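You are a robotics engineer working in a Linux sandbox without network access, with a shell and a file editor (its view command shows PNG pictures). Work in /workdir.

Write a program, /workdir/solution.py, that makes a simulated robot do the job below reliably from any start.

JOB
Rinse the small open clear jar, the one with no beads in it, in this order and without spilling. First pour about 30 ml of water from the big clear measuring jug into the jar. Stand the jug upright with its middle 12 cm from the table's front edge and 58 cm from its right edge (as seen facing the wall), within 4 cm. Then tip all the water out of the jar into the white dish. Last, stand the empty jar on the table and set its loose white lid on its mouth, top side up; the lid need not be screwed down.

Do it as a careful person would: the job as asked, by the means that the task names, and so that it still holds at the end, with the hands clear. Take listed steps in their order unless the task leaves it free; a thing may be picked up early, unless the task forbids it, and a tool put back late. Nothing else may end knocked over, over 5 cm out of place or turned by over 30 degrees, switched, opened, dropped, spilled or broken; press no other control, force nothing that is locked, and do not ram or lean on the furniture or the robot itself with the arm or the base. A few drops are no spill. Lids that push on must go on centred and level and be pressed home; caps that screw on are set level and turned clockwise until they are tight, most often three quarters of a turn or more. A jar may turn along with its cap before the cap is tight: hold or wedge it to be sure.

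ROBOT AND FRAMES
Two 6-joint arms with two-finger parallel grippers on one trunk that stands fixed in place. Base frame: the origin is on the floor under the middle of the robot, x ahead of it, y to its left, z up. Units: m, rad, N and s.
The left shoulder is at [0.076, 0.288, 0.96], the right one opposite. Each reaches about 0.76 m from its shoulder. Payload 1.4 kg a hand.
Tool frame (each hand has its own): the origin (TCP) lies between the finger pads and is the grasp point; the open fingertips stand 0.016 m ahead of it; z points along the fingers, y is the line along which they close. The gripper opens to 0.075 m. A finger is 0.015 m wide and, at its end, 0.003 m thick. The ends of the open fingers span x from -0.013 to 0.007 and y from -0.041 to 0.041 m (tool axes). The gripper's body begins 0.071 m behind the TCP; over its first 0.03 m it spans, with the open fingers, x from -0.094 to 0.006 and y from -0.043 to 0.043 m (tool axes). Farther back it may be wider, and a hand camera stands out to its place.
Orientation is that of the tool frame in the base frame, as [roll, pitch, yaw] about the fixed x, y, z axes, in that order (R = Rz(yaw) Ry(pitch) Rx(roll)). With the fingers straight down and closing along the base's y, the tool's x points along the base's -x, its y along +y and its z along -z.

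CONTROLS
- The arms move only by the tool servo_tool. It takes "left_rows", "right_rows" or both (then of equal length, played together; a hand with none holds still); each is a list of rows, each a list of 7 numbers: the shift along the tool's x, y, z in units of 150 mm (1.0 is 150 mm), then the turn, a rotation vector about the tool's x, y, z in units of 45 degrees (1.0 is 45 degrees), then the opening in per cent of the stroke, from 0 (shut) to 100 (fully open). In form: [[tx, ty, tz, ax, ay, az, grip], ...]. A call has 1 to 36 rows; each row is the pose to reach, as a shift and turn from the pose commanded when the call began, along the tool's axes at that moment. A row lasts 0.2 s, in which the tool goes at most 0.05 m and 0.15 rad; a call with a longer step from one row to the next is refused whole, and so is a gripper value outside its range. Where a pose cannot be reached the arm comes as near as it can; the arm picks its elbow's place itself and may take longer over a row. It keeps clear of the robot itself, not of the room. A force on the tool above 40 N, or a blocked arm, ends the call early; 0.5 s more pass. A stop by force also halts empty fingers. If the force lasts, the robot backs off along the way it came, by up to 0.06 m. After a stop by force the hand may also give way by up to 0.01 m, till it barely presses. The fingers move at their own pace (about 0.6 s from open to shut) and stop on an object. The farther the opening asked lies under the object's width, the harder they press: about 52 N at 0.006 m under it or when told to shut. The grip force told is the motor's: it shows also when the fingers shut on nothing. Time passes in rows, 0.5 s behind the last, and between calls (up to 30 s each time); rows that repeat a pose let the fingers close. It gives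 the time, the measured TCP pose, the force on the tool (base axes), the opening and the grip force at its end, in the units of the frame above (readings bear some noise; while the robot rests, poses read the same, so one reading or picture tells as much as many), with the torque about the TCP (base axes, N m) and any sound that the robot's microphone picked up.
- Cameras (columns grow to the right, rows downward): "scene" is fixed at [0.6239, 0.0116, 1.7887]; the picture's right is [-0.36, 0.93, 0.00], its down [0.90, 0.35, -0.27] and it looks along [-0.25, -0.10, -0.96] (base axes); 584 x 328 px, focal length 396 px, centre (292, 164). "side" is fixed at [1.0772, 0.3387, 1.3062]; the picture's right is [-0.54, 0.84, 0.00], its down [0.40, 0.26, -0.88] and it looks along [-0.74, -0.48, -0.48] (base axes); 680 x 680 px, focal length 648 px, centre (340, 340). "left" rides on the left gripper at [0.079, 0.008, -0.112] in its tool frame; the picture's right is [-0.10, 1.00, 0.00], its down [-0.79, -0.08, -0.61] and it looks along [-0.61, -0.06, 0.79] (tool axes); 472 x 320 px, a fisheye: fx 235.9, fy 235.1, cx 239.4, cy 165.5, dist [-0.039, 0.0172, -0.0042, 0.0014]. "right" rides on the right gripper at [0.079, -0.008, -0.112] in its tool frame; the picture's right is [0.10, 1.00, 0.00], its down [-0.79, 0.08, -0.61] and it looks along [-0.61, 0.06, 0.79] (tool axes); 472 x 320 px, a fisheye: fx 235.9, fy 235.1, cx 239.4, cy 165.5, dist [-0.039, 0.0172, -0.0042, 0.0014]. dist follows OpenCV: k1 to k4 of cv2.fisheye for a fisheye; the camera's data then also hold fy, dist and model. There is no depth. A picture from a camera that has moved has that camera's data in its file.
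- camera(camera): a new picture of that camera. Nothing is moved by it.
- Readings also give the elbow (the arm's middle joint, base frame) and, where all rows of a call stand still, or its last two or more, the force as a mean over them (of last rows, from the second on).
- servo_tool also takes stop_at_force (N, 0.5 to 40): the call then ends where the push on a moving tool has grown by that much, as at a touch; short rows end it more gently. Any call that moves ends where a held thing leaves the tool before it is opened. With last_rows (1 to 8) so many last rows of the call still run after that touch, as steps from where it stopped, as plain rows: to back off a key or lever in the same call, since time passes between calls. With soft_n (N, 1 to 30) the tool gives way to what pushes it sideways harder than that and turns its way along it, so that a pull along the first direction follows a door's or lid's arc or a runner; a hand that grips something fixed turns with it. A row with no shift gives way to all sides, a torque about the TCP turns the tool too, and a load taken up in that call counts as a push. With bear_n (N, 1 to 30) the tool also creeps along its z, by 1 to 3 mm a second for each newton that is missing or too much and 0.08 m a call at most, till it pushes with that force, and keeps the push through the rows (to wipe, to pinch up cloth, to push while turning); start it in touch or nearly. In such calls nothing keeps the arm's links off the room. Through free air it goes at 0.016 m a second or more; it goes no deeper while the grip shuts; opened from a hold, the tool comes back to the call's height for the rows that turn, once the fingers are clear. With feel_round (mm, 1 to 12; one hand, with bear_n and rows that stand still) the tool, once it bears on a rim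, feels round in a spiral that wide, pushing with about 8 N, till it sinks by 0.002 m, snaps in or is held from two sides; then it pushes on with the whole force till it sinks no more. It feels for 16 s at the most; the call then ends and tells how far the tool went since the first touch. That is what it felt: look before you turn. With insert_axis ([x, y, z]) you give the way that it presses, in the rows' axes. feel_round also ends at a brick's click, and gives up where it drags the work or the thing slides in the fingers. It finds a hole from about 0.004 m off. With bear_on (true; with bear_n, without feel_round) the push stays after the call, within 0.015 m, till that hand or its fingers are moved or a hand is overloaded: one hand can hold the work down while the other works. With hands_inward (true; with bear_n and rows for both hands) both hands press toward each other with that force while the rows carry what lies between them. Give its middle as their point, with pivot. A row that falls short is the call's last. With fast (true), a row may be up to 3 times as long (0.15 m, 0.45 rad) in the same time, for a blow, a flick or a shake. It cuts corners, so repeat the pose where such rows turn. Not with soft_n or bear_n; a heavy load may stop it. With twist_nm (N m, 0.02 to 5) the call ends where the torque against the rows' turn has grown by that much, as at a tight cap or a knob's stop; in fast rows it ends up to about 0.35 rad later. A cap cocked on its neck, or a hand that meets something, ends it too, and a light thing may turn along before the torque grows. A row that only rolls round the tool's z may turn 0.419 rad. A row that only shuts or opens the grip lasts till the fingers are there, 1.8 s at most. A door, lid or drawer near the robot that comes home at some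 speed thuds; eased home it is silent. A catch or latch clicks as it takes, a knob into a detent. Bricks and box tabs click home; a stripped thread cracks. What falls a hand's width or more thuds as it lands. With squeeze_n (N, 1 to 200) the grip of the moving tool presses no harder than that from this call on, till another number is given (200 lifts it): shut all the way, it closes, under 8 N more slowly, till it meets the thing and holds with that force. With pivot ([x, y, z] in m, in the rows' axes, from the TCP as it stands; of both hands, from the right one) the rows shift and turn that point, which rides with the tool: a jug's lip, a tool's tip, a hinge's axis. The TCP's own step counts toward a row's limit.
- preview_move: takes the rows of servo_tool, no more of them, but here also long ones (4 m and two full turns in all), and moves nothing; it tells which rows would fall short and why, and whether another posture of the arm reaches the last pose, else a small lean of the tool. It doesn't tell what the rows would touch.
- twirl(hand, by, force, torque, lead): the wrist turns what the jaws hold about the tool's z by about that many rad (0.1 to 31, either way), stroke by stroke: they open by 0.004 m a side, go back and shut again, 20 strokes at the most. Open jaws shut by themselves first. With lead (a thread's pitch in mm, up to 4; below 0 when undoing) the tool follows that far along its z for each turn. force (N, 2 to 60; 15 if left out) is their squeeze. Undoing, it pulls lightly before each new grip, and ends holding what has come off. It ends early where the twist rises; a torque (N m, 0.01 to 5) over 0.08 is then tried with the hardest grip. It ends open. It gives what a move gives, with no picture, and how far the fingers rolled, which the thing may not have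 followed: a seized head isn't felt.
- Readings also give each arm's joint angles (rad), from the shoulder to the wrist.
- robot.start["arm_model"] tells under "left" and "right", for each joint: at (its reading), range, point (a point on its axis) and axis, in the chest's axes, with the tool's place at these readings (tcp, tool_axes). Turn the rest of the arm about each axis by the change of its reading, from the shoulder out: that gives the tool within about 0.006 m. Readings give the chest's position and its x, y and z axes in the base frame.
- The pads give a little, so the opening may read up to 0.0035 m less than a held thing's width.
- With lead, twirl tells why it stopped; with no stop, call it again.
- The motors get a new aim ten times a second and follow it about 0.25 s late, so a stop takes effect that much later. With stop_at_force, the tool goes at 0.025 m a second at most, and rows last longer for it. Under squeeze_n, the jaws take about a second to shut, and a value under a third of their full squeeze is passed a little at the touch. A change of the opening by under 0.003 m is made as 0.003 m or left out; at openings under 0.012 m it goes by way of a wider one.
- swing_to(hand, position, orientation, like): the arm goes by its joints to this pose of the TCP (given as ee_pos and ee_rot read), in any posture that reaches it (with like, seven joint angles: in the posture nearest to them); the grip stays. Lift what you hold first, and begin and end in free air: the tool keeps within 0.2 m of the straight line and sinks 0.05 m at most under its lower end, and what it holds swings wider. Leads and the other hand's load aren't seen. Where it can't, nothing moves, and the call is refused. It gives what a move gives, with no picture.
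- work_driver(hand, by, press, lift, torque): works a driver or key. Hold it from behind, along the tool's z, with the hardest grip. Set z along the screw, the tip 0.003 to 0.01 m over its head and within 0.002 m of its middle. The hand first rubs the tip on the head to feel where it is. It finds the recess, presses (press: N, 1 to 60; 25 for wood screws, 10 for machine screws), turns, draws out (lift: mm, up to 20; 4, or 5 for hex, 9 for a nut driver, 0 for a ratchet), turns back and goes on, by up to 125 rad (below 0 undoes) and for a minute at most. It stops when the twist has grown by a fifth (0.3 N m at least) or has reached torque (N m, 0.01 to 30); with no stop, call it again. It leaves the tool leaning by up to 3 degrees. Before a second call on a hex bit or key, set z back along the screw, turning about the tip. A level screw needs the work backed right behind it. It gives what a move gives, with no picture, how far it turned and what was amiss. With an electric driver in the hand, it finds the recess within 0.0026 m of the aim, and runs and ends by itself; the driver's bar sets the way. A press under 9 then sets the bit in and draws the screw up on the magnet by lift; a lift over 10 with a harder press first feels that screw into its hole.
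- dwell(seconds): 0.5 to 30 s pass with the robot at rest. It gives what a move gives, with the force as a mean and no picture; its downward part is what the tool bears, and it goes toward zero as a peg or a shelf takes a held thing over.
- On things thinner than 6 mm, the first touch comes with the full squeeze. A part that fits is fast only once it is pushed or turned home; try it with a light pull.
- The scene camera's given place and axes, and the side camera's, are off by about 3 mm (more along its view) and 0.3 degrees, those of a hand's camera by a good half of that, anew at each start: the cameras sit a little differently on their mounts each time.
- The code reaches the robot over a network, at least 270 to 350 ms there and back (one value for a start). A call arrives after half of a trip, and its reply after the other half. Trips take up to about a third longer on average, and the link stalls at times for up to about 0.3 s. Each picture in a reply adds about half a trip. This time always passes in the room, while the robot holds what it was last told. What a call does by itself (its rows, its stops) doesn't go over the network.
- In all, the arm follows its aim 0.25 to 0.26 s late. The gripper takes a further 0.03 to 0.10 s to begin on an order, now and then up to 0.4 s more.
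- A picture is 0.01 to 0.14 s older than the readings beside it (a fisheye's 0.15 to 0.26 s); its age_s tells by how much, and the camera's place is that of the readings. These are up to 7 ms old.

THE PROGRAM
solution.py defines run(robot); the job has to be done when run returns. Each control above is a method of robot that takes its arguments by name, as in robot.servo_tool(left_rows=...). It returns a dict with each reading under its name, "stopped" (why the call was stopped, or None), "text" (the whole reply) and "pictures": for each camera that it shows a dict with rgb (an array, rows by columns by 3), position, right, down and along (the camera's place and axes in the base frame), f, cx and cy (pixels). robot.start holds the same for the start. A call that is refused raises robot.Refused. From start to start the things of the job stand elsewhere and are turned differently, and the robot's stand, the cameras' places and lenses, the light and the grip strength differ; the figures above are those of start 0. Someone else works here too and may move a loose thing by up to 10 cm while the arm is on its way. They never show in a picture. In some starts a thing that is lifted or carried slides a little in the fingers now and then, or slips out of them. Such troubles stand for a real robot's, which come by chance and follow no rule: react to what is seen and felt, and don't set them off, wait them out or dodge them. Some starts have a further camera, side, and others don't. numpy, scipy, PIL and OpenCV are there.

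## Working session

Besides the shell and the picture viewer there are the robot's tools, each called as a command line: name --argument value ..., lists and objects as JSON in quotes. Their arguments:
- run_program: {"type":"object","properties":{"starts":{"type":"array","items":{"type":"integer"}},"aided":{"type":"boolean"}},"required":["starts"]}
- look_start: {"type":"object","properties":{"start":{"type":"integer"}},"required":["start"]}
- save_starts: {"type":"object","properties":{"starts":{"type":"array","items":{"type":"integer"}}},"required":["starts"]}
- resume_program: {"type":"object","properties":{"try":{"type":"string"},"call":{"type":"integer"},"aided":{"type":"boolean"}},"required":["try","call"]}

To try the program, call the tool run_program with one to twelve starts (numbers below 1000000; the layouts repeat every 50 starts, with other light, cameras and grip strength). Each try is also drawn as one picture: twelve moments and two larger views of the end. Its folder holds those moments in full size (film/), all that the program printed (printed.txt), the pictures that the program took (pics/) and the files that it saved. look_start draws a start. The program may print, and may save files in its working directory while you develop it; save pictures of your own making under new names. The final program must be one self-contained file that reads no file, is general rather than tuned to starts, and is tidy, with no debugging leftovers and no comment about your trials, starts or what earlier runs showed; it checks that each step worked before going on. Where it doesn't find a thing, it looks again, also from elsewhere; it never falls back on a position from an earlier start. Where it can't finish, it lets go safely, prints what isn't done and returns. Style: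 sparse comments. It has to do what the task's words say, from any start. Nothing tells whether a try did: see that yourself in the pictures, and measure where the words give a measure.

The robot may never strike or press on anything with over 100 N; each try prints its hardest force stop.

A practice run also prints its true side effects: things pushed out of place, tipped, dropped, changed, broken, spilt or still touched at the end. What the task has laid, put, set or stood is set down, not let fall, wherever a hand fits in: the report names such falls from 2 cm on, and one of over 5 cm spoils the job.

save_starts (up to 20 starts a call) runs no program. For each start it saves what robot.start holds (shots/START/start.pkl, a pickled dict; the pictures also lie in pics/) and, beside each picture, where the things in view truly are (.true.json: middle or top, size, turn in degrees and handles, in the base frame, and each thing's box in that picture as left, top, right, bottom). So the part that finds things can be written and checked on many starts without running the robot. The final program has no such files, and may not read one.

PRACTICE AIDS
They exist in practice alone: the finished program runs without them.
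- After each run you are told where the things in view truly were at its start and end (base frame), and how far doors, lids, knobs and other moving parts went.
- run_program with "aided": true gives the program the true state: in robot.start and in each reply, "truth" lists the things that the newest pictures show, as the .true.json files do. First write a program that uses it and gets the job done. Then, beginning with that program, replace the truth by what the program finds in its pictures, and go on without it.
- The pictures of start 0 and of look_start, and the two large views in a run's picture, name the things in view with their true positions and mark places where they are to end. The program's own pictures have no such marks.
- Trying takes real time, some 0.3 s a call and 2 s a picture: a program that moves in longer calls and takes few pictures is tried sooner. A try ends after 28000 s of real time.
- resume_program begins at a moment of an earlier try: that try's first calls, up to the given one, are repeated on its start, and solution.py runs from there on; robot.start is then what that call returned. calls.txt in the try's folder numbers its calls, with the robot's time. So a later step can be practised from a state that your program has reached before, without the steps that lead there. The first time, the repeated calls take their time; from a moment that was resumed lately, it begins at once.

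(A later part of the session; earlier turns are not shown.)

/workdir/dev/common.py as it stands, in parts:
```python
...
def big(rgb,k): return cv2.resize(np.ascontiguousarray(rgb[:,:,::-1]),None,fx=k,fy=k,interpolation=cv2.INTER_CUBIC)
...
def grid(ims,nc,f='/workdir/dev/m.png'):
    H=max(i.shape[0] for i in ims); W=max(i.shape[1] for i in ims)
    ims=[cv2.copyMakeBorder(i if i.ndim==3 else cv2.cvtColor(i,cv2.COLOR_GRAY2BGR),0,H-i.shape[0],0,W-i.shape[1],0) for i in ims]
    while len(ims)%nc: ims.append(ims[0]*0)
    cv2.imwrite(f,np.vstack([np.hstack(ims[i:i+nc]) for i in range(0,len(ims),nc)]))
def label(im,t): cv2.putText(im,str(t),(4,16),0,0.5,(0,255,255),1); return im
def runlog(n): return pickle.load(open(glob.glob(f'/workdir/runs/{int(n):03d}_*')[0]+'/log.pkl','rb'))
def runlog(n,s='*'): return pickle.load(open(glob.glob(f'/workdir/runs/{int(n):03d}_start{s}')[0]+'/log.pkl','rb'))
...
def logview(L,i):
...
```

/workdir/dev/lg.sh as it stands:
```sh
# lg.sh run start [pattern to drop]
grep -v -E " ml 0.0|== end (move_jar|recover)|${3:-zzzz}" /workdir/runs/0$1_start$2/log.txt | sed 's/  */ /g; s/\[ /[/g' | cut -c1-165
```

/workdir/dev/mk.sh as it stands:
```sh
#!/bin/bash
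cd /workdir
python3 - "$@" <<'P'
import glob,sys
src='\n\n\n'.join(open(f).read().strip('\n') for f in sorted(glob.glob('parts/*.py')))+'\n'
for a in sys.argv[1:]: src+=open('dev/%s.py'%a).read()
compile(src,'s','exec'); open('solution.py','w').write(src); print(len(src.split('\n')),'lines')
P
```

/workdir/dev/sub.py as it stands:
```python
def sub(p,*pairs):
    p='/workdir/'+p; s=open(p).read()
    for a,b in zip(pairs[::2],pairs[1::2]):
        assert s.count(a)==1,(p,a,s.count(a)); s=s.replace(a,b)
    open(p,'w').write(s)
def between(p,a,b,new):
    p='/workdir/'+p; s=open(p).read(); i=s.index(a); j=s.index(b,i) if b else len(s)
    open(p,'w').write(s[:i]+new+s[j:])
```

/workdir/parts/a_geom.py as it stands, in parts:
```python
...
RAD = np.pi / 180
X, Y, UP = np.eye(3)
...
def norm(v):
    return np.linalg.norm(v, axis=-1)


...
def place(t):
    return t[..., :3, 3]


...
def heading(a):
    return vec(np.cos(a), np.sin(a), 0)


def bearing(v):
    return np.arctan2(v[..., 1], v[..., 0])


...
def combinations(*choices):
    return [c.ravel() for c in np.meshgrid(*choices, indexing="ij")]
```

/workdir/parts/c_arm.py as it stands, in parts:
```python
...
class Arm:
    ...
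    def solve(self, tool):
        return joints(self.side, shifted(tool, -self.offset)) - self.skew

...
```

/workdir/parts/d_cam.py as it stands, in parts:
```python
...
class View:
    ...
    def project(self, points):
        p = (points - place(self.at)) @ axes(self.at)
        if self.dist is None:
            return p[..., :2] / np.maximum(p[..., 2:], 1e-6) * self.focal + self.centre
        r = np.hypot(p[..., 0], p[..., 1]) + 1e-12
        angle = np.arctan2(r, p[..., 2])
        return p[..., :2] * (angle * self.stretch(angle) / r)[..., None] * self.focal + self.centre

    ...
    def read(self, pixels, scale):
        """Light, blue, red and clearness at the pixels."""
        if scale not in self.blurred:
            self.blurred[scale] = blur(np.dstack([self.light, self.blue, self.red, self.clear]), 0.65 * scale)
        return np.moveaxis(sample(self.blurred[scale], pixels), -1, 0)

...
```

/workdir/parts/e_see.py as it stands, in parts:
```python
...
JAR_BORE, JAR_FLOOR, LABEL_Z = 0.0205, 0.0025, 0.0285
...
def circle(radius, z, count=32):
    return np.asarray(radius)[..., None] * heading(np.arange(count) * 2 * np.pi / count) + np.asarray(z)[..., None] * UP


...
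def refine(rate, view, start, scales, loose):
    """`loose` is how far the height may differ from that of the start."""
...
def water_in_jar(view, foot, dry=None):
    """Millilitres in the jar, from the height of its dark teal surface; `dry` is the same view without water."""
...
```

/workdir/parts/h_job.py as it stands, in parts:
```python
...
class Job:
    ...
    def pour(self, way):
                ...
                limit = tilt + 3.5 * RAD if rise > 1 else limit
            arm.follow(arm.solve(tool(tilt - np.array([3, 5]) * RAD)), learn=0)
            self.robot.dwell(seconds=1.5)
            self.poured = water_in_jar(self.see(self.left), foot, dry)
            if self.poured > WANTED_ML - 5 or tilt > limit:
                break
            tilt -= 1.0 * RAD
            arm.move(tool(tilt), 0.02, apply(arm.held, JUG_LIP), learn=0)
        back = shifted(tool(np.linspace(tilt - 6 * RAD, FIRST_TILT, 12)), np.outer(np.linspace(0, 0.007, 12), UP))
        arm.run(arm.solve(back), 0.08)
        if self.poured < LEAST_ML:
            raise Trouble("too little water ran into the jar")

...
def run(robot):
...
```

```bash
cd /workdir; python3 - <<'P'
exec(open('dev/sub.py').read())
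sub('parts/h_job.py','''np.outer(np.linspace(0, 0.007, 12), UP))
        arm.run(arm.solve(back), 0.08)''','''np.outer(np.linspace(0, 0.009, 12), UP))
        arm.run(arm.solve(back), 0.06)''')
P
dev/mk.sh hooks
```

```text
1663 lines
```

run_program --starts '[113,114,115,116,117,118,119,121,122,123,124,125]' --aided true

```text
start 113: the program ran to its end; ended at 346 s after 152 calls; force stops 0; side effects: none; picture: runs/041_start113/film.png
truly, at the start (base frame, m): water jug middle [0.539, -0.26, 0.832], turned 84.0 degrees; spare bead jar middle [0.491, 0.048, 0.789], turned 28.0 degrees; work table top [0.75, 0.05, 0.76], turned -90.0 degrees; sorting dish middle [0.587, 0.179, 0.772], turned -2.0 degrees; jar lid middle [0.45, 0.15, 0.766], turned -90.0 degrees
truly, at the end (base frame, m): water jug middle [0.459, -0.116, 0.832], turned -130.0 degrees; spare bead jar middle [0.507, 0.085, 0.789], turned -40.0 degrees; work table top [0.75, 0.05, 0.76], turned -90.0 degrees; sorting dish middle [0.587, 0.179, 0.772], turned -2.0 degrees; jar lid middle [0.507, 0.085, 0.818], turned -89.0 degrees
truly, parts that move: kitchen scale tare button slides from 0 (shut) to 2 (open) mm: -0 at the start, -0 to -0 on the way, -0 at the end; round-nose pliers handle turns from 0 (shut) to 15 (open) degrees: -0 at the start, -0 to -0 on the way, -0 at the end; bead drop turns from -125 (shut) to 125 (open) degrees: -101.1 at the start, -101.1 to -101.1 on the way, -101.1 at the end; bead drop turns from -125 (shut) to 125 (open) degrees: -67.2 at the start, -67.2 to -67.2 on the way, -67.2 at the end; flat-nose pliers handle turns from 0 (shut) to 24 (open) degrees: -0 at the start, -0 to -0 on the way, -0 at the end; top drawer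 unit drawer slides from 0 (shut) to 455 (open) mm: 0 at the start, 0 to 0 on the way, 0 at the end; bead drop turns from -125 (shut) to 125 (open) degrees: 101 at the start, 101 to 101 on the way, 101 at the end; bead drop turns from -136 (shut) to 125 (open) degrees: -128.7 at the start, -128.7 to -128.7 on the way, -128.7 at the end
About 27 ml are in the jar.
Done.

start 114: the program ran to its end; ended at 348 s after 150 calls; force stops 0; side effects: none; picture: runs/041_start114/film.png
truly, at the start (base frame, m): water jug middle [0.565, -0.204, 0.832], turned 172.0 degrees; spare bead jar middle [0.347, 0.074, 0.789], turned 65.0 degrees; work table top [0.7, 0.05, 0.76], turned -90.0 degrees; sorting dish middle [0.48, 0.241, 0.772], turned -104.0 degrees; jar lid middle [0.4, 0.15, 0.766], turned -90.0 degrees; brass bangle middle [0.67, -0.37, 0.762], turned -90.0 degrees; sponge middle [0.63, -0.48, 0.776]; steel bangle middle [0.7, -0.285, 0.762], turned -90.0 degrees; round-nose pliers handle middle [0.582, -0.055, 0.766], turned to -0.0 degrees (shut 0.0, open 15.0); round-nose pliers middle [0.607, -0.051, 0.766], turned -90.0 degrees; gift box lid middle [0.82, -0.31, 0.781], turned -90.0 degrees; head pin middle [0.618, 0.264, 0.761], turned 160.0 degrees; head pin middle [0.622, 0.264, 0.761], turned 164.0 degrees; head pin middle [0.626, 0.263, 0.761], turned 169.0 degrees; ear hook middle [0.642, 0.205, 0.761], turned -35.0 degrees; head pin middle [0.631, 0.264, 0.761], turned 174.0 degrees
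truly, at the end (base frame, m): water jug middle [0.417, -0.117, 0.832], turned -111.0 degrees; spare bead jar middle [0.373, 0.237, 0.789], turned 163.0 degrees; work table top [0.7, 0.05, 0.76], turned -90.0 degrees; sorting dish middle [0.48, 0.241, 0.772], turned -104.0 degrees; jar lid middle [0.373, 0.237, 0.818], turned -90.0 degrees
truly, parts that move: round-nose pliers handle turns from 0 (shut) to 15 (open) degrees: -0 at the start, -0 to -0 on the way, -0 at the end; cleaner time key slides from 0 (shut) to 2 (open) mm: -0 at the start, -0 to -0 on the way, -0 at the end; cleaner start key slides from 0 (shut) to 2 (open) mm: -0 at the start, -0 to -0 on the way, -0 at the end; cleaner lid turns from 0 (shut) to 100 (open) degrees: -0 at the start, -0 to -0 on the way, -0 at the end; bead drop turns from -125 (shut) to 125 (open) degrees: -101.1 at the start, -101.1 to -101.1 on the way, -101.1 at the end; kitchen scale tare button slides from 0 (shut) to 2 (open) mm: -0 at the start, -0 to -0 on the way, -0 at the end
While pouring 30 ml into the jar: the jar is not where it was.
While pouring 30 ml into the jar: the jar is not where it was.
About 29 ml are in the jar.
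Done.

start 115: the program ran to its end; ended at 309 s after 143 calls; force stops 0; side effects: none; picture: runs/041_start115/film.png
truly, at the start (base frame, m): water jug middle [0.562, -0.225, 0.832], turned 164.0 degrees; spare bead jar middle [0.427, 0.022, 0.789], turned -174.0 degrees; work table top [0.75, 0.05, 0.76], turned -90.0 degrees; sorting dish middle [0.568, 0.174, 0.772], turned -139.0 degrees; jar lid middle [0.45, 0.15, 0.766], turned -90.0 degrees; sponge middle [0.68, -0.48, 0.776]; brass bangle middle [0.72, -0.37, 0.762], turned -90.0 degrees; round-nose pliers handle middle [0.632, -0.055, 0.766], turned to -0.0 degrees (shut 0.0, open 15.0); steel bangle middle [0.75, -0.285, 0.762], turned -90.0 degrees; round-nose pliers middle [0.657, -0.051, 0.766], turned -90.0 degrees
truly, at the end (base frame, m): water jug middle [0.474, -0.118, 0.832], turned -109.0 degrees; spare bead jar middle [0.512, 0.079, 0.789], turned 125.0 degrees; work table top [0.75, 0.05, 0.76], turned -90.0 degrees; sorting dish middle [0.568, 0.174, 0.772], turned -139.0 degrees; jar lid middle [0.512, 0.079, 0.818], turned -90.0 degrees
truly, parts that move: round-nose pliers handle turns from 0 (shut) to 15 (open) degrees: -0 at the start, -0 to -0 on the way, -0 at the end; cleaner time key slides from 0 (shut) to 2 (open) mm: -0 at the start, -0 to -0 on the way, -0 at the end; cleaner start key slides from 0 (shut) to 2 (open) mm: -0 at the start, -0 to -0 on the way, -0 at the end; bead drop turns from -125 (shut) to 125 (open) degrees: -101.1 at the start, -101.1 to -101.1 on the way, -101.1 at the end; flat-nose pliers handle turns from 0 (shut) to 24 (open) degrees: -0 at the start, -0 to -0 on the way, -0 at the end
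About 28 ml are in the jar.
Done.

start 116: the program ran to its end; ended at 445 s after 194 calls; force stops 0; side effects: none; picture: runs/041_start116/film.png
truly, at the start (base frame, m): water jug middle [0.551, -0.129, 0.832], turned 89.0 degrees; spare bead jar middle [0.479, 0.055, 0.789], turned -169.0 degrees; work table top [0.8, 0.1, 0.76], turned -90.0 degrees; sorting dish middle [0.61, 0.218, 0.772], turned 40.0 degrees; jar lid middle [0.5, 0.2, 0.766], turned -90.0 degrees; sponge middle [0.73, -0.43, 0.776]; brass bangle middle [0.77, -0.32, 0.762], turned -90.0 degrees; steel bangle middle [0.8, -0.235, 0.762], turned -90.0 degrees; round-nose pliers handle middle [0.682, -0.005, 0.766], turned to -0.0 degrees (shut 0.0, open 15.0); round-nose pliers middle [0.707, -0.001, 0.766], turned -90.0 degrees
truly, at the end (base frame, m): water jug middle [0.524, -0.059, 0.832], turned -111.0 degrees; spare bead jar middle [0.477, 0.28, 0.789], turned -133.0 degrees; work table top [0.8, 0.1, 0.76], turned -90.0 degrees; sorting dish middle [0.61, 0.218, 0.772], turned 40.0 degrees; jar lid middle [0.477, 0.28, 0.818], turned -90.0 degrees
truly, parts that move: round-nose pliers handle turns from 0 (shut) to 15 (open) degrees: -0 at the start, -0 to -0 on the way, -0 at the end; cleaner start key slides from 0 (shut) to 2 (open) mm: -0 at the start, -0 to -0 on the way, -0 at the end; bead drop turns from -125 (shut) to 125 (open) degrees: -101.1 at the start, -101.1 to -101.1 on the way, -101.1 at the end; bead drop turns from -125 (shut) to 125 (open) degrees: 101 at the start, 101 to 101 on the way, 101 at the end; flat-nose pliers handle turns from 0 (shut) to 24 (open) degrees: -0 at the start, -0 to -0 on the way, -0 at the end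; bead drop turns from -125 (shut) to 125 (open) degrees: -101.1 at the start, -101.1 to -101.1 on the way, -101.1 at the end; bead drop turns from -125 (shut) to 144 (open) degrees: 135.7 at the start, 135.7 to 135.7 on the way, 135.7 at the end
About 30 ml are in the jar.
While emptying the jar into the dish: there is still water in the jar.
Done.

start 117: the program ran to its end; ended at 394 s after 169 calls; force stops 0; side effects: none; picture: runs/041_start117/film.png
truly, at the start (base frame, m): water jug middle [0.377, -0.216, 0.832], turned 54.0 degrees; spare bead jar middle [0.469, 0.164, 0.789], turned -50.0 degrees; work table top [0.7, 0.05, 0.76], turned -90.0 degrees; sorting dish middle [0.465, 0.332, 0.772], turned 63.0 degrees; jar lid middle [0.4, 0.15, 0.766], turned -90.0 degrees; brass bangle middle [0.67, -0.37, 0.762], turned -90.0 degrees; steel bangle middle [0.7, -0.285, 0.762], turned -90.0 degrees; sponge middle [0.63, -0.48, 0.776]; round-nose pliers handle middle [0.582, -0.055, 0.766], turned to -0.0 degrees (shut 0.0, open 15.0); round-nose pliers middle [0.607, -0.051, 0.766], turned -90.0 degrees; gift box lid middle [0.82, -0.31, 0.781], turned -90.0 degrees; gift box middle [0.82, -0.31, 0.773], turned -90.0 degrees; phone middle [0.822, -0.104, 0.764], turned -105.0 degrees; top drawer unit drawer middle [0.653, -0.38, 0.503], slid to 0.0 (shut 0.0, open 0.455); flat-nose pliers middle [0.789, -0.014, 0.765], turned -90.0 degrees; sorting dish middle [0.63, 0.38, 0.772], turned -90.0 degrees
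truly, at the end (base frame, m): water jug middle [0.41, -0.115, 0.832], turned -120.0 degrees; spare bead jar middle [0.374, 0.065, 0.789], turned -109.0 degrees; work table top [0.7, 0.05, 0.76], turned -90.0 degrees; sorting dish middle [0.465, 0.332, 0.772], turned 63.0 degrees; jar lid middle [0.374, 0.065, 0.818], turned -90.0 degrees; kitchen scale tare button middle [0.574, 0.615, 0.779], slid to -0.0 (shut 0.0, open 0.002)
truly, parts that move: round-nose pliers handle turns from 0 (shut) to 15 (open) degrees: -0 at the start, -0 to -0 on the way, -0 at the end; top drawer unit drawer slides from 0 (shut) to 455 (open) mm: 0 at the start, 0 to 0 on the way, 0 at the end; flat-nose pliers handle turns from 0 (shut) to 24 (open) degrees: -0 at the start, -0 to -0 on the way, -0 at the end; bead drop turns from -125 (shut) to 125 (open) degrees: -101.1 at the start, -101.1 to -101.1 on the way, -101.1 at the end; kitchen scale tare button slides from 0 (shut) to 2 (open) mm: -0 at the start, -0 to -0 on the way, -0 at the end; cleaner start key slides from 0 (shut) to 2 (open) mm: -0 at the start, -0 to -0 on the way, -0 at the end
About 31 ml are in the jar.
Done.

start 118: the program ran to its end; ended at 339 s after 155 calls; force stops 0; side effects: none; picture: runs/041_start118/film.png
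truly, at the start (base frame, m): water jug middle [0.488, -0.267, 0.832], turned -126.0 degrees; spare bead jar middle [0.687, 0.071, 0.789], turned -74.0 degrees; work table top [0.8, 0.05, 0.76], turned -90.0 degrees; sorting dish middle [0.622, 0.237, 0.772], turned -1.0 degrees; jar lid middle [0.5, 0.15, 0.766], turned -90.0 degrees
truly, at the end (base frame, m): water jug middle [0.52, -0.112, 0.832], turned -131.0 degrees; spare bead jar middle [0.499, 0.055, 0.789], turned -84.0 degrees; work table top [0.8, 0.05, 0.76], turned -90.0 degrees; sorting dish middle [0.622, 0.237, 0.772], turned -1.0 degrees; jar lid middle [0.499, 0.055, 0.818], turned -98.0 degrees
truly, parts that move: round-nose pliers handle turns from 0 (shut) to 15 (open) degrees: -0 at the start, -0 to -0 on the way, -0 at the end; bead drop turns from -125 (shut) to 125 (open) degrees: -101.1 at the start, -101.1 to -101.1 on the way, -101.1 at the end
About 27 ml are in the jar.
Done.

start 119: the program ran to its end; ended at 835 s after 387 calls; force stops 0; side effects: spilled 43 ml or g; something was spilt; picture: runs/041_start119/film.png
truly, at the start (base frame, m): water jug middle [0.464, -0.225, 0.832], turned -66.0 degrees; spare bead jar middle [0.327, 0.116, 0.789], turned 71.0 degrees; work table top [0.7, 0.05, 0.76], turned -90.0 degrees; sorting dish middle [0.495, 0.305, 0.772], turned 76.0 degrees; jar lid middle [0.4, 0.15, 0.766], turned -90.0 degrees; sponge middle [0.63, -0.48, 0.776]; round-nose pliers handle middle [0.582, -0.055, 0.766], turned to -0.0 degrees (shut 0.0, open 15.0); brass bangle middle [0.67, -0.37, 0.762], turned -90.0 degrees; round-nose pliers middle [0.607, -0.051, 0.766], turned -90.0 degrees; steel bangle middle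 [0.7, -0.285, 0.762], turned -90.0 degrees
truly, at the end (base frame, m): water jug middle [0.41, -0.031, 0.832], turned -107.0 degrees; spare bead jar middle [0.327, 0.117, 0.789], turned 71.0 degrees; work table top [0.7, 0.05, 0.76], turned -90.0 degrees; sorting dish middle [0.495, 0.305, 0.772], turned 76.0 degrees; jar lid middle [0.4, 0.15, 0.766], turned -90.0 degrees
truly, parts that move: round-nose pliers handle turns from 0 (shut) to 15 (open) degrees: -0 at the start, -0 to -0 on the way, -0 at the end; bead drop turns from -125 (shut) to 125 (open) degrees: -101.1 at the start, -101.1 to -101.1 on the way, -101.1 at the end; flat-nose pliers handle turns from 0 (shut) to 24 (open) degrees: -0 at the start, -0 to -0 on the way, -0 at the end; cleaner start key slides from 0 (shut) to 2 (open) mm: -0 at the start, -0 to -0 on the way, -0 at the end; kitchen scale tare button slides from 0 (shut) to 2 (open) mm: -0 at the start, -0 to -0 on the way, -0 at the end
While pouring 30 ml into the jar: too little water ran into the jar.
While pouring 30 ml into the jar: too little water ran into the jar.
While pouring 30 ml into the jar: the jar has been moved.
While pouring 30 ml into the jar: the jar has been moved.
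While pouring 30 ml into the jar: the jar has been moved.
While pouring 30 ml into the jar: the jar has been moved.
While pouring 30 ml into the jar: the jar has been moved.
While pouring 30 ml into the jar: the jar has been moved.
Not done: pouring 30 ml into the jar; standing the jug at its place; emptying the jar into the dish; setting the lid on the jar; checking that the jug is still at its place.

start 121: the program ran to its end; ended at 307 s after 142 calls; force stops 0; side effects: none; picture: runs/041_start121/film.png
truly, at the start (base frame, m): water jug middle [0.515, -0.294, 0.832], turned 174.0 degrees; spare bead jar middle [0.406, 0.016, 0.789], turned -177.0 degrees; work table top [0.75, 0.0, 0.76], turned -90.0 degrees; sorting dish middle [0.551, 0.139, 0.772], turned -110.0 degrees; jar lid middle [0.45, 0.1, 0.766], turned -90.0 degrees
truly, at the end (base frame, m): water jug middle [0.467, -0.163, 0.832], turned -108.0 degrees; spare bead jar middle [0.449, 0.199, 0.789], turned -69.0 degrees; work table top [0.75, 0.0, 0.76], turned -90.0 degrees; sorting dish middle [0.551, 0.139, 0.772], turned -110.0 degrees; jar lid middle [0.449, 0.199, 0.818], turned -90.0 degrees
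truly, parts that move: kitchen scale tare button slides from 0 (shut) to 2 (open) mm: -0 at the start, -0 to -0 on the way, -0 at the end; round-nose pliers handle turns from 0 (shut) to 15 (open) degrees: -0 at the start, -0 to -0 on the way, -0 at the end; cleaner time key slides from 0 (shut) to 2 (open) mm: -0 at the start, -0 to -0 on the way, -0 at the end; cleaner start key slides from 0 (shut) to 2 (open) mm: -0 at the start, -0 to -0 on the way, -0 at the end; flat-nose pliers handle turns from 0 (shut) to 24 (open) degrees: -0 at the start, -0 to -0 on the way, -0 at the end
About 30 ml are in the jar.
Done.

start 122: the program ran to its end; ended at 394 s after 178 calls; force stops 0; side effects: none; picture: runs/041_start122/film.png
truly, at the start (base frame, m): water jug middle [0.496, -0.204, 0.832], turned -146.0 degrees; spare bead jar middle [0.592, 0.038, 0.789], turned -144.0 degrees; work table top [0.75, 0.05, 0.76], turned -90.0 degrees; sorting dish middle [0.605, 0.236, 0.772], turned 3.0 degrees; jar lid middle [0.45, 0.15, 0.766], turned -90.0 degrees; sponge middle [0.68, -0.48, 0.776]; brass bangle middle [0.72, -0.37, 0.762], turned -90.0 degrees; round-nose pliers handle middle [0.632, -0.055, 0.766], turned to -0.0 degrees (shut 0.0, open 15.0); steel bangle middle [0.75, -0.285, 0.762], turned -90.0 degrees; round-nose pliers middle [0.657, -0.051, 0.766], turned -90.0 degrees
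truly, at the end (base frame, m): water jug middle [0.474, -0.12, 0.832], turned -129.0 degrees; spare bead jar middle [0.451, 0.238, 0.789], turned -116.0 degrees; work table top [0.75, 0.05, 0.76], turned -90.0 degrees; sorting dish middle [0.605, 0.236, 0.772], turned 3.0 degrees; jar lid middle [0.451, 0.238, 0.818], turned -90.0 degrees
truly, parts that move: round-nose pliers handle turns from 0 (shut) to 15 (open) degrees: -0 at the start, -0 to -0 on the way, -0 at the end; bead drop turns from -125 (shut) to 125 (open) degrees: -101.1 at the start, -101.1 to -101.1 on the way, -101.1 at the end
About 28 ml are in the jar.
While standing the jug at its place: the right arm stopped: out of reach.
Done.

start 123: the program ran to its end; ended at 373 s after 164 calls; force stops 0; side effects: none; picture: runs/041_start123/film.png
truly, at the start (base frame, m): water jug middle [0.481, -0.236, 0.832], turned -113.0 degrees; spare bead jar middle [0.402, 0.045, 0.789], turned 117.0 degrees; work table top [0.75, 0.05, 0.76], turned -90.0 degrees; sorting dish middle [0.479, 0.282, 0.772], turned 64.0 degrees; jar lid middle [0.45, 0.15, 0.766], turned -90.0 degrees; sorting dish middle [0.68, 0.38, 0.772], turned -90.0 degrees; ear hook middle [0.705, 0.126, 0.761], turned -29.0 degrees; bead link middle [0.722, 0.113, 0.763], turned 66.0 degrees; ear hook middle [0.721, 0.1, 0.761], turned -5.0 degrees; ear hook middle [0.72, 0.095, 0.761], turned -92.0 degrees; kitchen scale tare button middle [0.624, 0.615, 0.779], slid to -0.0 (shut 0.0, open 0.002); ear hook middle [0.721, 0.07, 0.761], turned 9.0 degrees; ear hook middle [0.72, 0.069, 0.761], turned -166.0 degrees; sorting dish middle [0.76, 0.47, 0.772], turned -90.0 degrees; round-nose pliers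 handle middle [0.632, -0.055, 0.766], turned to -0.0 degrees (shut 0.0, open 15.0); sponge middle [0.68, -0.48, 0.776]
truly, at the end (base frame, m): water jug middle [0.467, -0.115, 0.832], turned -98.0 degrees; spare bead jar middle [0.446, 0.063, 0.789], turned 59.0 degrees; work table top [0.75, 0.05, 0.76], turned -90.0 degrees; sorting dish middle [0.479, 0.282, 0.772], turned 64.0 degrees; jar lid middle [0.446, 0.063, 0.818], turned -90.0 degrees
truly, parts that move: kitchen scale tare button slides from 0 (shut) to 2 (open) mm: -0 at the start, -0 to -0 on the way, -0 at the end; round-nose pliers handle turns from 0 (shut) to 15 (open) degrees: -0 at the start, -0 to -0 on the way, -0 at the end; bead drop turns from -125 (shut) to 125 (open) degrees: -101.1 at the start, -101.1 to -101.1 on the way, -101.1 at the end
About 29 ml are in the jar.
Done.

start 124: the program ran to its end; ended at 374 s after 155 calls; force stops 0; side effects: none; picture: runs/041_start124/film.png
truly, at the start (base frame, m): water jug middle [0.545, -0.239, 0.832], turned 94.0 degrees; spare bead jar middle [0.658, 0.018, 0.789], turned -78.0 degrees; work table top [0.8, 0.0, 0.76], turned -90.0 degrees; sorting dish middle [0.62, 0.181, 0.772], turned -70.0 degrees; jar lid middle [0.5, 0.1, 0.766], turned -90.0 degrees
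truly, at the end (base frame, m): water jug middle [0.519, -0.165, 0.832], turned -139.0 degrees; spare bead jar middle [0.48, 0.184, 0.789], turned -79.0 degrees; work table top [0.8, 0.0, 0.76], turned -90.0 degrees; sorting dish middle [0.62, 0.181, 0.772], turned -70.0 degrees; jar lid middle [0.48, 0.184, 0.818], turned -88.0 degrees
truly, parts that move: round-nose pliers handle turns from 0 (shut) to 15 (open) degrees: -0 at the start, -0 to -0 on the way, -0 at the end; cleaner time key slides from 0 (shut) to 2 (open) mm: -0 at the start, -0 to -0 on the way, -0 at the end; bead drop turns from -125 (shut) to 125 (open) degrees: -101.1 at the start, -101.1 to -101.1 on the way, -101.1 at the end; bead drop turns from -125 (shut) to 125 (open) degrees: -67.2 at the start, -67.2 to -67.2 on the way, -67.2 at the end; bead drop turns from -125 (shut) to 125 (open) degrees: 101 at the start, 101 to 101 on the way, 101 at the end; bead drop turns from -125 (shut) to 125 (open) degrees: -24.5 at the start, -24.5 to -24.5 on the way, -24.5 at the end; bead drop turns from -125 (shut) to 125 (open) degrees: -101.1 at the start, -101.1 to -101.1 on the way, -101.1 at the end; cleaner start key slides from 0 (shut) to 2 (open) mm: -0 at the start, -0 to -0 on the way, -0 at the end
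About 27 ml are in the jar.
Done.

start 125: the program crashed; ended at 0 s after 0 calls; force stops 0; side effects: none; picture: runs/041_start125/film.png
truly, at the start (base frame, m): water jug middle [0.524, -0.282, 0.832], turned 95.0 degrees; spare bead jar middle [0.592, -0.034, 0.789], turned -70.0 degrees; sorting dish middle [0.534, 0.12, 0.772], turned -108.0 degrees; jar lid middle [0.45, 0.1, 0.766], turned -90.0 degrees
truly, at the end (base frame, m): water jug middle [0.524, -0.282, 0.832], turned 95.0 degrees; spare bead jar middle [0.592, -0.034, 0.789], turned -70.0 degrees; sorting dish middle [0.534, 0.12, 0.772], turned -108.0 degrees; jar lid middle [0.45, 0.1, 0.766], turned -90.0 degrees
Traceback (most recent call last):
  File "solution.py", line 1660, in run
    try: _run(Spy(robot))
              ~~~^^^^^^^
  File "solution.py", line 1602, in __init__
    def __init__(s,r): s._r=r; s.start=r.start; s.Refused=r.Refused; LOG.append(('start',{},r.start,{})); _truth(r.start)
                                                                                                          ~~~~~~^^^^^^^^^
  File "solution.py", line 1593, in _truth
    tb=[t for t in LOG[0][2]['truth'] if t['name']=='work table'][0]['top'][:2]
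       ~~~~~~~~~~~~~~~~~~~~~~~~~~~~~~~~~~~~~~~~~~~~~~~~~~~~~~~~~~^^^
IndexError: list index out of range
```

```bash
cd /workdir; sed -i "s/    tb=\[t for t in LOG\[0\]\[2\]\['truth'\] if t\['name'\]=='work table'\]\[0\]\['top'\]\[:2\]/    tb=([t['top'] for t in LOG[0][2]['truth'] if t['name']=='work table']+[[t['centre'][0]+.3,t['centre'][1]-.1] for t in LOG[0][2]['truth'] if t['name']=='jar lid'])[0][:2]/" dev/hooks.py; grep -n "tb=" dev/hooks.py; bash dev/lg.sh 41 119 | head -90
```

```text
22:    tb=([t['top'] for t in LOG[0][2]['truth'] if t['name']=='work table']+[[t['centre'][0]+.3,t['centre'][1]-.1] for t in LOG[0][2]['truth'] if t['name']=='jar lid'])[0][:2]
14 t33 survey {'jar': [4.0, -2.0, 0.0], 'lid': [3.0, -1.0, -0.0], 'dish': [2.0, -1.0, -0.0], 'jug': [4.0, -4.0, 1.0]}
14 t33 skew [-1.9 -0.3 -1.3] [0.5 -0.9 -0.2] edges 0.304 -0.700
16 t40 confirm jug True 0.56/0.56 [2.2 -0.8 5.9]
18 t44 confirm jug True 0.63/0.63 [2.2 0.8 6.2]
18 t44 jug [2. -0.2 0.7] yaw 0.8 level 0.0426 onset 59.5
22 t63 reach jug track [0.8 0.9 0.6]
25 t69 lift jug right w 0.0052 weight 6.3 track [0.7 1.8 -0.4]
31 t88 set_down [490.1 -242. 760.2]
33 t91 confirm jug True 0.52/0.52 [3. 1.1 4.7]
35 t95 confirm jug True 0.64/0.64 [1.7 0. 4.9]
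35 t95 jug [1.9 0.4 0.2] yaw -0.9 level 0.0423 onset 59.5
35 t95 == end turn_jug
37 t101 confirm jar True 0.68/0.68 [4.1 -2.1 0.2]
39 t107 confirm jar True 0.53/0.53 [-2.7 -4.9 -2.9]
41 t114 confirm jar True 0.61/0.61 [3.8 -4.5 -3.9]
41 t114 across [-2.6 -5.6 -1. ]
41 t114 watch_jar [-2.6 -5.6 -1. ]
44 t125 reach jug track [-0.7 -0.1 -0.1]
47 t131 lift jug right w 0.0192 weight 6.4 track [2.7 -0.6 3. ]
50 t140 watch_jug [0.59, 0.66, 0.63, 0.65] tilt 15.0 true 15.0 lip err [4.7 -5.6 1.5] true lip-jar [-35.6 5.9 154.8]
51 t140 aside 12.0
53 t145 watch_jug [0.47, 0.53, 0.55, 0.57] tilt 34.8 true 32.9 lip err [-6.1 -3.8 -1.6] true lip-jar [-15.8 -3.2 121.2]
54 t145 aside -3.0
56 t150 watch_jug [0.74, 0.69, 0.72, 0.73] tilt 49.2 true 47.6 lip err [-4.7 -4.3 -1. ] true lip-jar [-7.5 -1.5 91.4]
57 t150 aside -1.0
59 t154 watch_jug [0.79, 0.79, 0.79, 0.76] tilt 55.2 true 54.4 lip err [-3.3 -3.8 0. ] true lip-jar [-4.8 -0.2 77.3]
60 t154 aside 0.0
86 t175 ml 7.3 tilt 61.4 goal 61.4 true 60.5 [-0.5 0.7 66.9]
88 t176 ml 11.9 tilt 61.5 goal 61.4 true 60.4 [-0.4 0.7 67. ]
90 t178 ml 16.2 tilt 61.5 goal 61.4 true 60.4 [-0.3 1.7 67. ]
96 t183 ml 20.8 tilt 62.2 goal 62.4 true 60.5 [1.4 -2.3 69.9]
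102 t191 ml 20.1 tilt 61.9 goal 61.9 true 61.1 [-1. -2.1 66.7]
110 t202 ml 20.5 tilt 61.9 goal 61.8 true 60.5 [1.4 -0.5 67.9]
116 t218 TROUBLE in fill : too little water ran into the jar
124 t238 set_down [399. 0. 760.]
127 t249 survey {'jar': [-3.0, -7.0, -1.0], 'lid': [3.0, -1.0, -0.0], 'dish': [2.0, -1.0, -0.0], 'jug': [-5.0, -3.0, 1.0]}
128 t249 confirm jar True 0.69/0.69 [-3. -5.5 -1. ]
130 t256 confirm jar True 0.60/0.60 [-1.9 -5.5 -3. ]
132 t262 confirm jar True 0.60/0.60 [5.3 -4.5 -4.7]
132 t262 across [-1.6 -6.5 -0.2]
132 t262 watch_jar [-1.6 -6.5 -0.2]
136 t276 reach jug track [-0. 1.1 0.4]
139 t281 lift jug right w 0.0200 weight 6.0 track [0.6 1.1 1.9]
142 t286 watch_jug [0.6, 0.61, 0.59, 0.58] tilt 16.6 true 15.0 lip err [-6.2 -4.8 -0.5] true lip-jar [-28.5 -6.1 153.7]
143 t286 aside 5.0
145 t291 watch_jug [0.51, 0.5, 0.49, 0.49] tilt 34.0 true 31.1 lip err [-10.9 -5.6 -1.4] true lip-jar [-17.8 -5.7 122.6]
146 t291 aside -5.0
148 t296 watch_jug [0.66, 0.64, 0.66, 0.65] tilt 50.1 true 47.1 lip err [-8.9 -5.2 -4.8] true lip-jar [-10.2 -5. 93.4]
149 t296 aside 3.0
151 t300 watch_jug [0.67, 0.67, 0.67, 0.61] tilt 54.1 true 51.9 lip err [-13.8 -8. -1.3] true lip-jar [-4.8 -11.2 85. ]
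152 t300 aside -3.0
211 t357 TROUBLE in fill : too little water ran into the jar
219 t378 set_down [399. 0. 760.]
222 t388 survey {'jar': [-2.0, -6.0, -0.0], 'lid': [3.0, -1.0, -0.0], 'dish': [2.0, -1.0, -0.0], 'jug': [-4.0, -5.0, 1.0]}
223 t388 confirm jar True 0.71/0.71 [-1.8 -6.6 -0.3]
225 t397 confirm jar True 0.72/0.72 [-3.5 -4.4 0.6]
227 t404 confirm jar True 0.23/0.34 [1.4 -5. -2. ]
227 t404 across [-2.9 -6.2 0.8]
227 t404 watch_jar [-2.9 -6.2 0.8]
231 t419 reach jug track [0.3 0.1 1.3]
234 t424 lift jug right w 0.0200 weight 5.1 track [2.6 2.1 6.4]
237 t429 watch_jug [0.46, 0.47, 0.5, 0.45] tilt 15.5 true 14.9 lip err [-9.4 -4.8 -0.7] true lip-jar [-26. -6.9 153.9]
238 t429 aside 5.0
240 t434 TROUBLE in watch_jug : the jar has been moved
248 t457 set_down [399. -40. 760.]
251 t467 survey {'jar': [-3.0, -6.0, 1.0], 'lid': [3.0, -1.0, -0.0], 'dish': [2.0, -1.0, -0.0], 'jug': [-14.0, -2.0, 1.0]}
252 t467 confirm jar True 0.72/0.72 [-2.9 -6.2 0.9]
254 t475 confirm jar True 0.69/0.69 [-2.9 -4.7 0.9]
256 t481 confirm jar True 0.25/0.36 [-0.5 -5.5 -0.1]
256 t481 across [-2.4 -6.1 1.2]
256 t481 watch_jar [-2.4 -6.1 1.2]
260 t495 reach jug track [0.3 0.2 0.6]
263 t500 lift jug right w 0.0203 weight 5.3 track [2.8 1.2 4.3]
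266 t506 TROUBLE in watch_jug : the jar has been moved
274 t527 set_down [399. 0. 760.]
277 t538 survey {'jar': [-2.0, -6.0, 1.0], 'lid': [3.0, -1.0, -0.0], 'dish': [2.0, -1.0, -0.0], 'jug': [-13.0, -2.0, 1.0]}
278 t538 confirm jar True 0.73/0.73 [-2.4 -6.1 1.2]
280 t545 confirm jar True 0.67/0.67 [-2.1 -4.8 1.9]
282 t550 confirm jar True 0.39/0.39 [0.2 -5.6 -1. ]
282 t550 across [-1.7 -6.2 0.3]
282 t550 watch_jar [-1.7 -6.2 0.3]
286 t564 reach jug track [0.2 0.7 1.4]
289 t570 lift jug right w 0.0200 weight 5.0 track [0.6 1.8 4.9]
292 t574 watch_jug [0.62, 0.62, 0.6, 0.42, 0.43, 0.43, 0.38, 0.32, 0.41, 0.41, 0.41, 0.4] tilt 16.8 true 15.1 lip err [-17.3 -5.1 -1.6] true lip-jar [-29.3 -14.1 152
293 t574 aside -3.0
295 t580 watch_jug [0.5, 0.5, 0.48, 0.4] tilt 32.0 true 31.1 lip err [-16.3 -7.1 0.6] true lip-jar [-21. -15.7 125.6]
296 t580 aside -1.0
298 t585 TROUBLE in watch_jug : the jar has been moved
306 t610 set_down [399. -40. 760.]
309 t620 survey {'jar': [-2.0, -6.0, 0.0], 'lid': [3.0, -1.0, -0.0], 'dish': [2.0, -1.0, -0.0], 'jug': [-7.0, -2.0, 1.0]}
```

View /workdir/runs/041_start119/film.png

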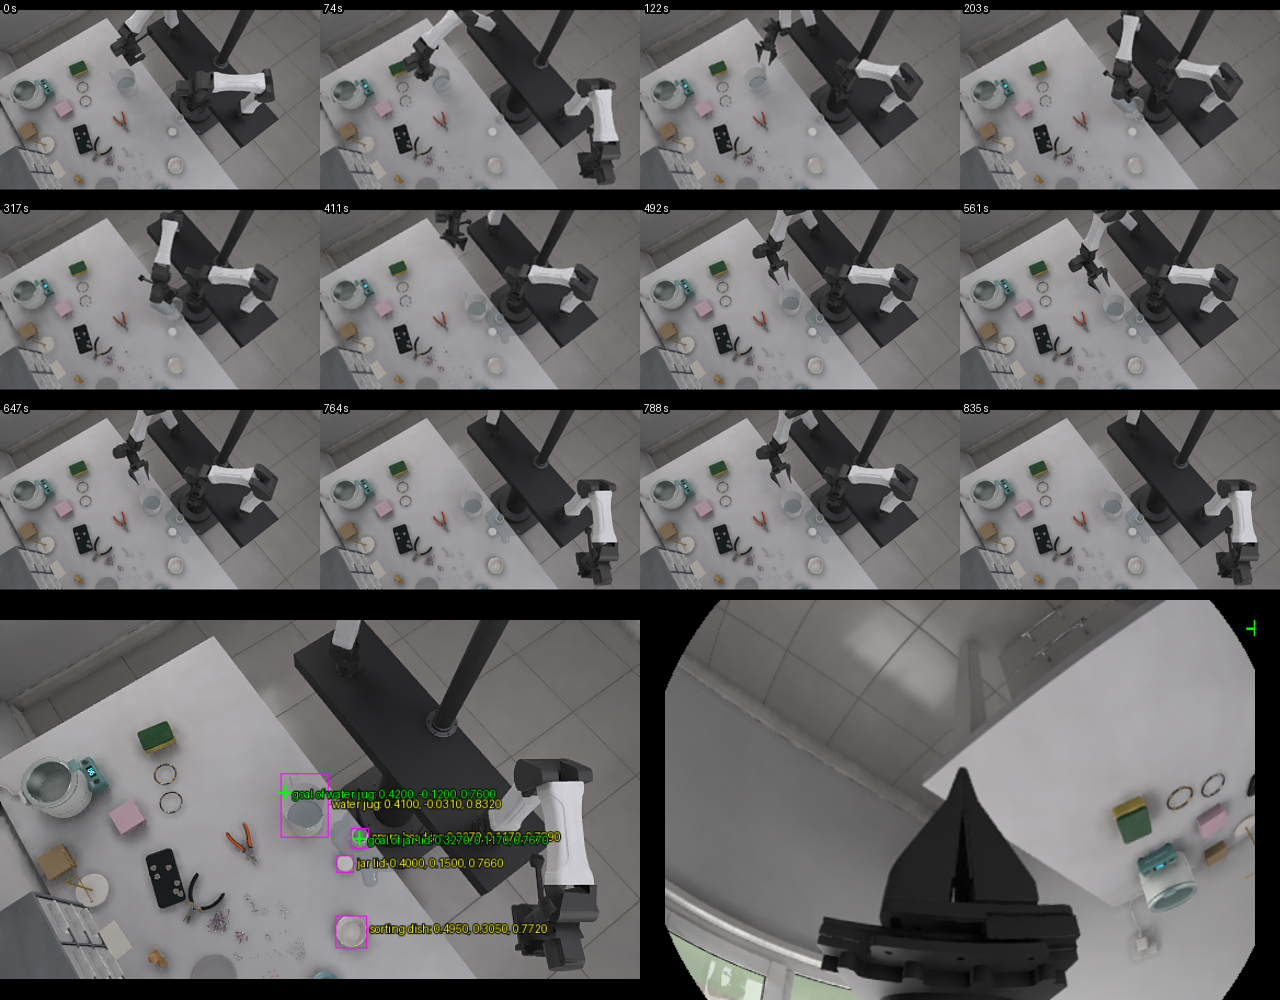

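```bash
cd /workdir; export OMP_NUM_THREADS=1; grep -E " ml " runs/041_start119/log.txt | awk '{printf "%s:%s(%s) ",$1,$4,$10}' | cut -c1-1100; python3 - <<'P'
exec(open('dev/common.py').read())
L=runlog(41,119); ims=[]
for i in (59,80,84,86,90,92,94,96,100,110,114,151):
    while L[i][0]!='camera': i+=1
    v=logview(L,i); foot=place(v.nt['things']['jar']); c=v.project(foot+0.03*UP).astype(int)
    im=big(v.rgb[max(0,c[1]-50):c[1]+50,c[0]-45:c[0]+45],2.8); ims.append(label(np.uint8((im*(150/np.median(im))-150).clip(-93,65)*1.6+150),i))
grid(ims,6)
P
```

```text
62:0.0(54.7) 64:0.0(55.3) 66:0.0(56.0) 68:0.0(56.3) 70:0.0(57.3) 72:0.0(57.3) 74:0.0(57.9) 76:0.0(58.0) 78:0.0(58.5) 80:0.0(59.5) 82:0.0(59.5) 84:0.0(59.9) 86:7.3(60.5) 88:11.9(60.4) 90:16.2(60.4) 92:0.0(60.4) 94:0.0(61.1) 96:20.8(60.5) 99:0.0(56.7) 102:20.1(61.1) 105:0.0(55.4) 108:0.0(60.2) 110:20.5(60.5) 113:0.0(55.4) 154:0.0(54.1) 156:0.0(54.1) 158:0.0(55.0) 160:0.0(55.0) 162:0.0(56.1) 164:0.0(56.1) 166:0.0(56.5) 168:0.0(57.4) 170:0.0(57.8) 172:0.0(57.8) 174:0.0(58.4) 176:0.0(58.4) 178:0.0(59.4) 180:0.0(59.5) 182:0.0(60.4) 184:0.0(60.9) 186:0.0(61.0) 188:0.0(61.0) 190:0.0(62.3) 192:0.0(62.3) 194:0.0(62.6) 196:0.0(62.7) 198:0.0(63.4) 200:0.0(64.0) 202:0.0(64.3) 204:0.0(64.3) 206:0.0(64.9) 209:0.0(61.0) 
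```

View /workdir/dev/m.png

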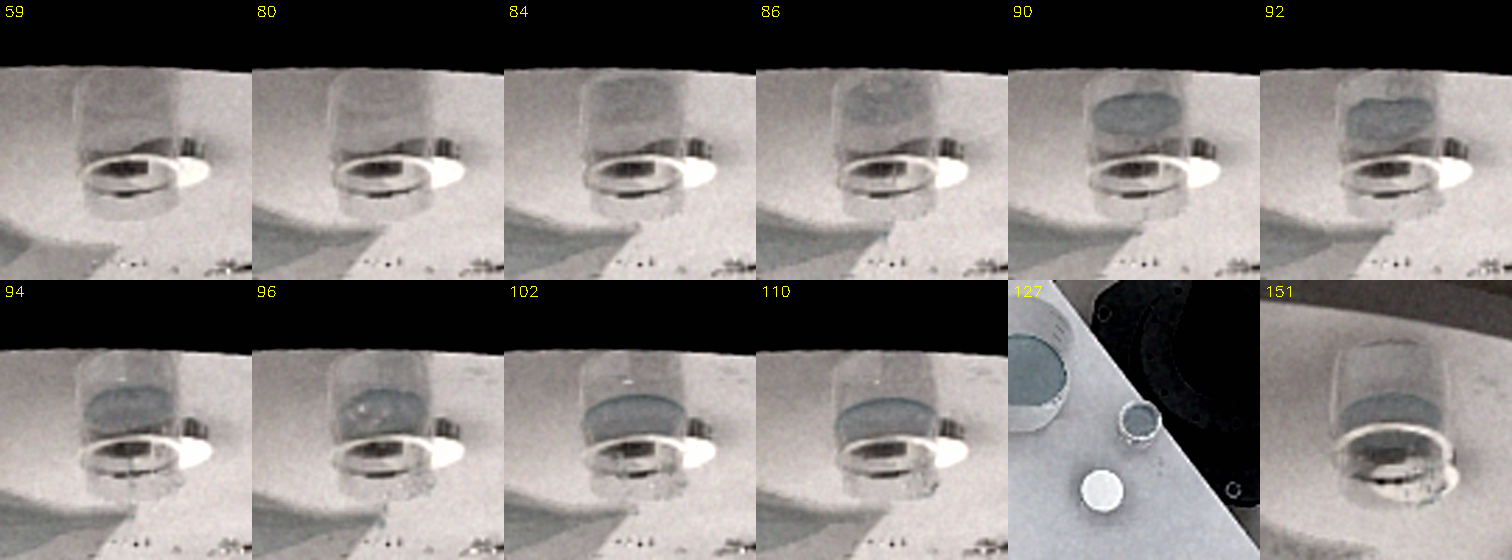

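```bash
cd /workdir; export OMP_NUM_THREADS=1; cat > dev/wj.py <<'P'
def pours(L):
    """(dry index, foot, [indices]) of each pour"""
    out=[]
    for i,(n,kw,r,nt) in enumerate(L):
        if n=='camera' and nt['where'].endswith('pour/watch_jug/see'): dry=i; new=True
        if n=='camera' and nt['where'].endswith('fill/pour/see'):
            if new:
                v=logview(L,dry); out.append((dry,refine(rate_ring,v,place(v.nt['things']['jar']),(1.0,),0.003)[0],[])); new=False
            out[-1][2].append(i)
    return out
P
python3 - <<'P'
exec(open('dev/common.py').read()); exec(open('dev/wj.py').read())
L=runlog(41,119); d,foot,I=pours(L)[0]; dry=logview(L,d); ims=[]
for i in (84,86,90,92,94,96,99,102,105,113):
    view=logview(L,i); toward = place(view.at) - foot
    u, z = combinations(np.arange(-0.018, 0.0185, 0.001), np.arange(-0.03, 0.05, 0.0005))
    points = foot + u[:, None] * heading(bearing(toward) + np.pi / 2) + z[:, None] * UP
    def tint(seen, shade):
        light, blue, red, _ = seen.read(seen.project(np.concatenate([points, foot + circle(0.045, 0.0)])), 1.2)
        values = blue - red - shade * light
        return values[:len(points)] - np.median(values[len(points):]), np.median(values[len(points):])
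    a,ma=tint(view,0.2); b,mb=tint(dry,0.2); s=a-b
    slant = np.sqrt(JAR_BORE ** 2 - u * u) * (toward[2] - z) / norm(toward[:2])
    depths = np.arange(0, 0.04, 0.00025); within = np.abs(z - JAR_FLOOR - depths[:, None]) < slant
    print(i,'ref %.3f %.3f'%(ma,mb),'strongest %.3f'%np.percentile(s[within.any(0)],94),'elev %.0f'%(np.arctan2(toward[2],norm(toward[:2]))/RAD),water_in_jar(view,foot,dry))
    f=lambda s:cv2.resize(np.uint8((s.reshape(37,-1).T[::-1]*500+100).clip(0,255)),None,fx=4,fy=2,interpolation=0)
    ims.append(label(cv2.cvtColor(f(s),8),i))
grid(ims,10)
P
```

```text
84 ref -1.035 -1.042 strongest 0.032 elev 32 0.0
86 ref -1.032 -1.042 strongest 0.054 elev 32 7.261398719691108
90 ref -0.988 -1.042 strongest 0.049 elev 32 16.17311533022111
92 ref -0.967 -1.042 strongest 0.036 elev 32 0.0
94 ref -0.975 -1.042 strongest 0.030 elev 32 0.0
96 ref -0.989 -1.042 strongest 0.056 elev 32 20.794005424569995
99 ref -0.944 -1.042 strongest 0.008 elev 32 0.0
102 ref -0.964 -1.042 strongest 0.038 elev 32 20.133878268234437
105 ref -0.943 -1.042 strongest 0.010 elev 32 0.0
113 ref -0.976 -1.042 strongest 0.007 elev 32 0.0
```

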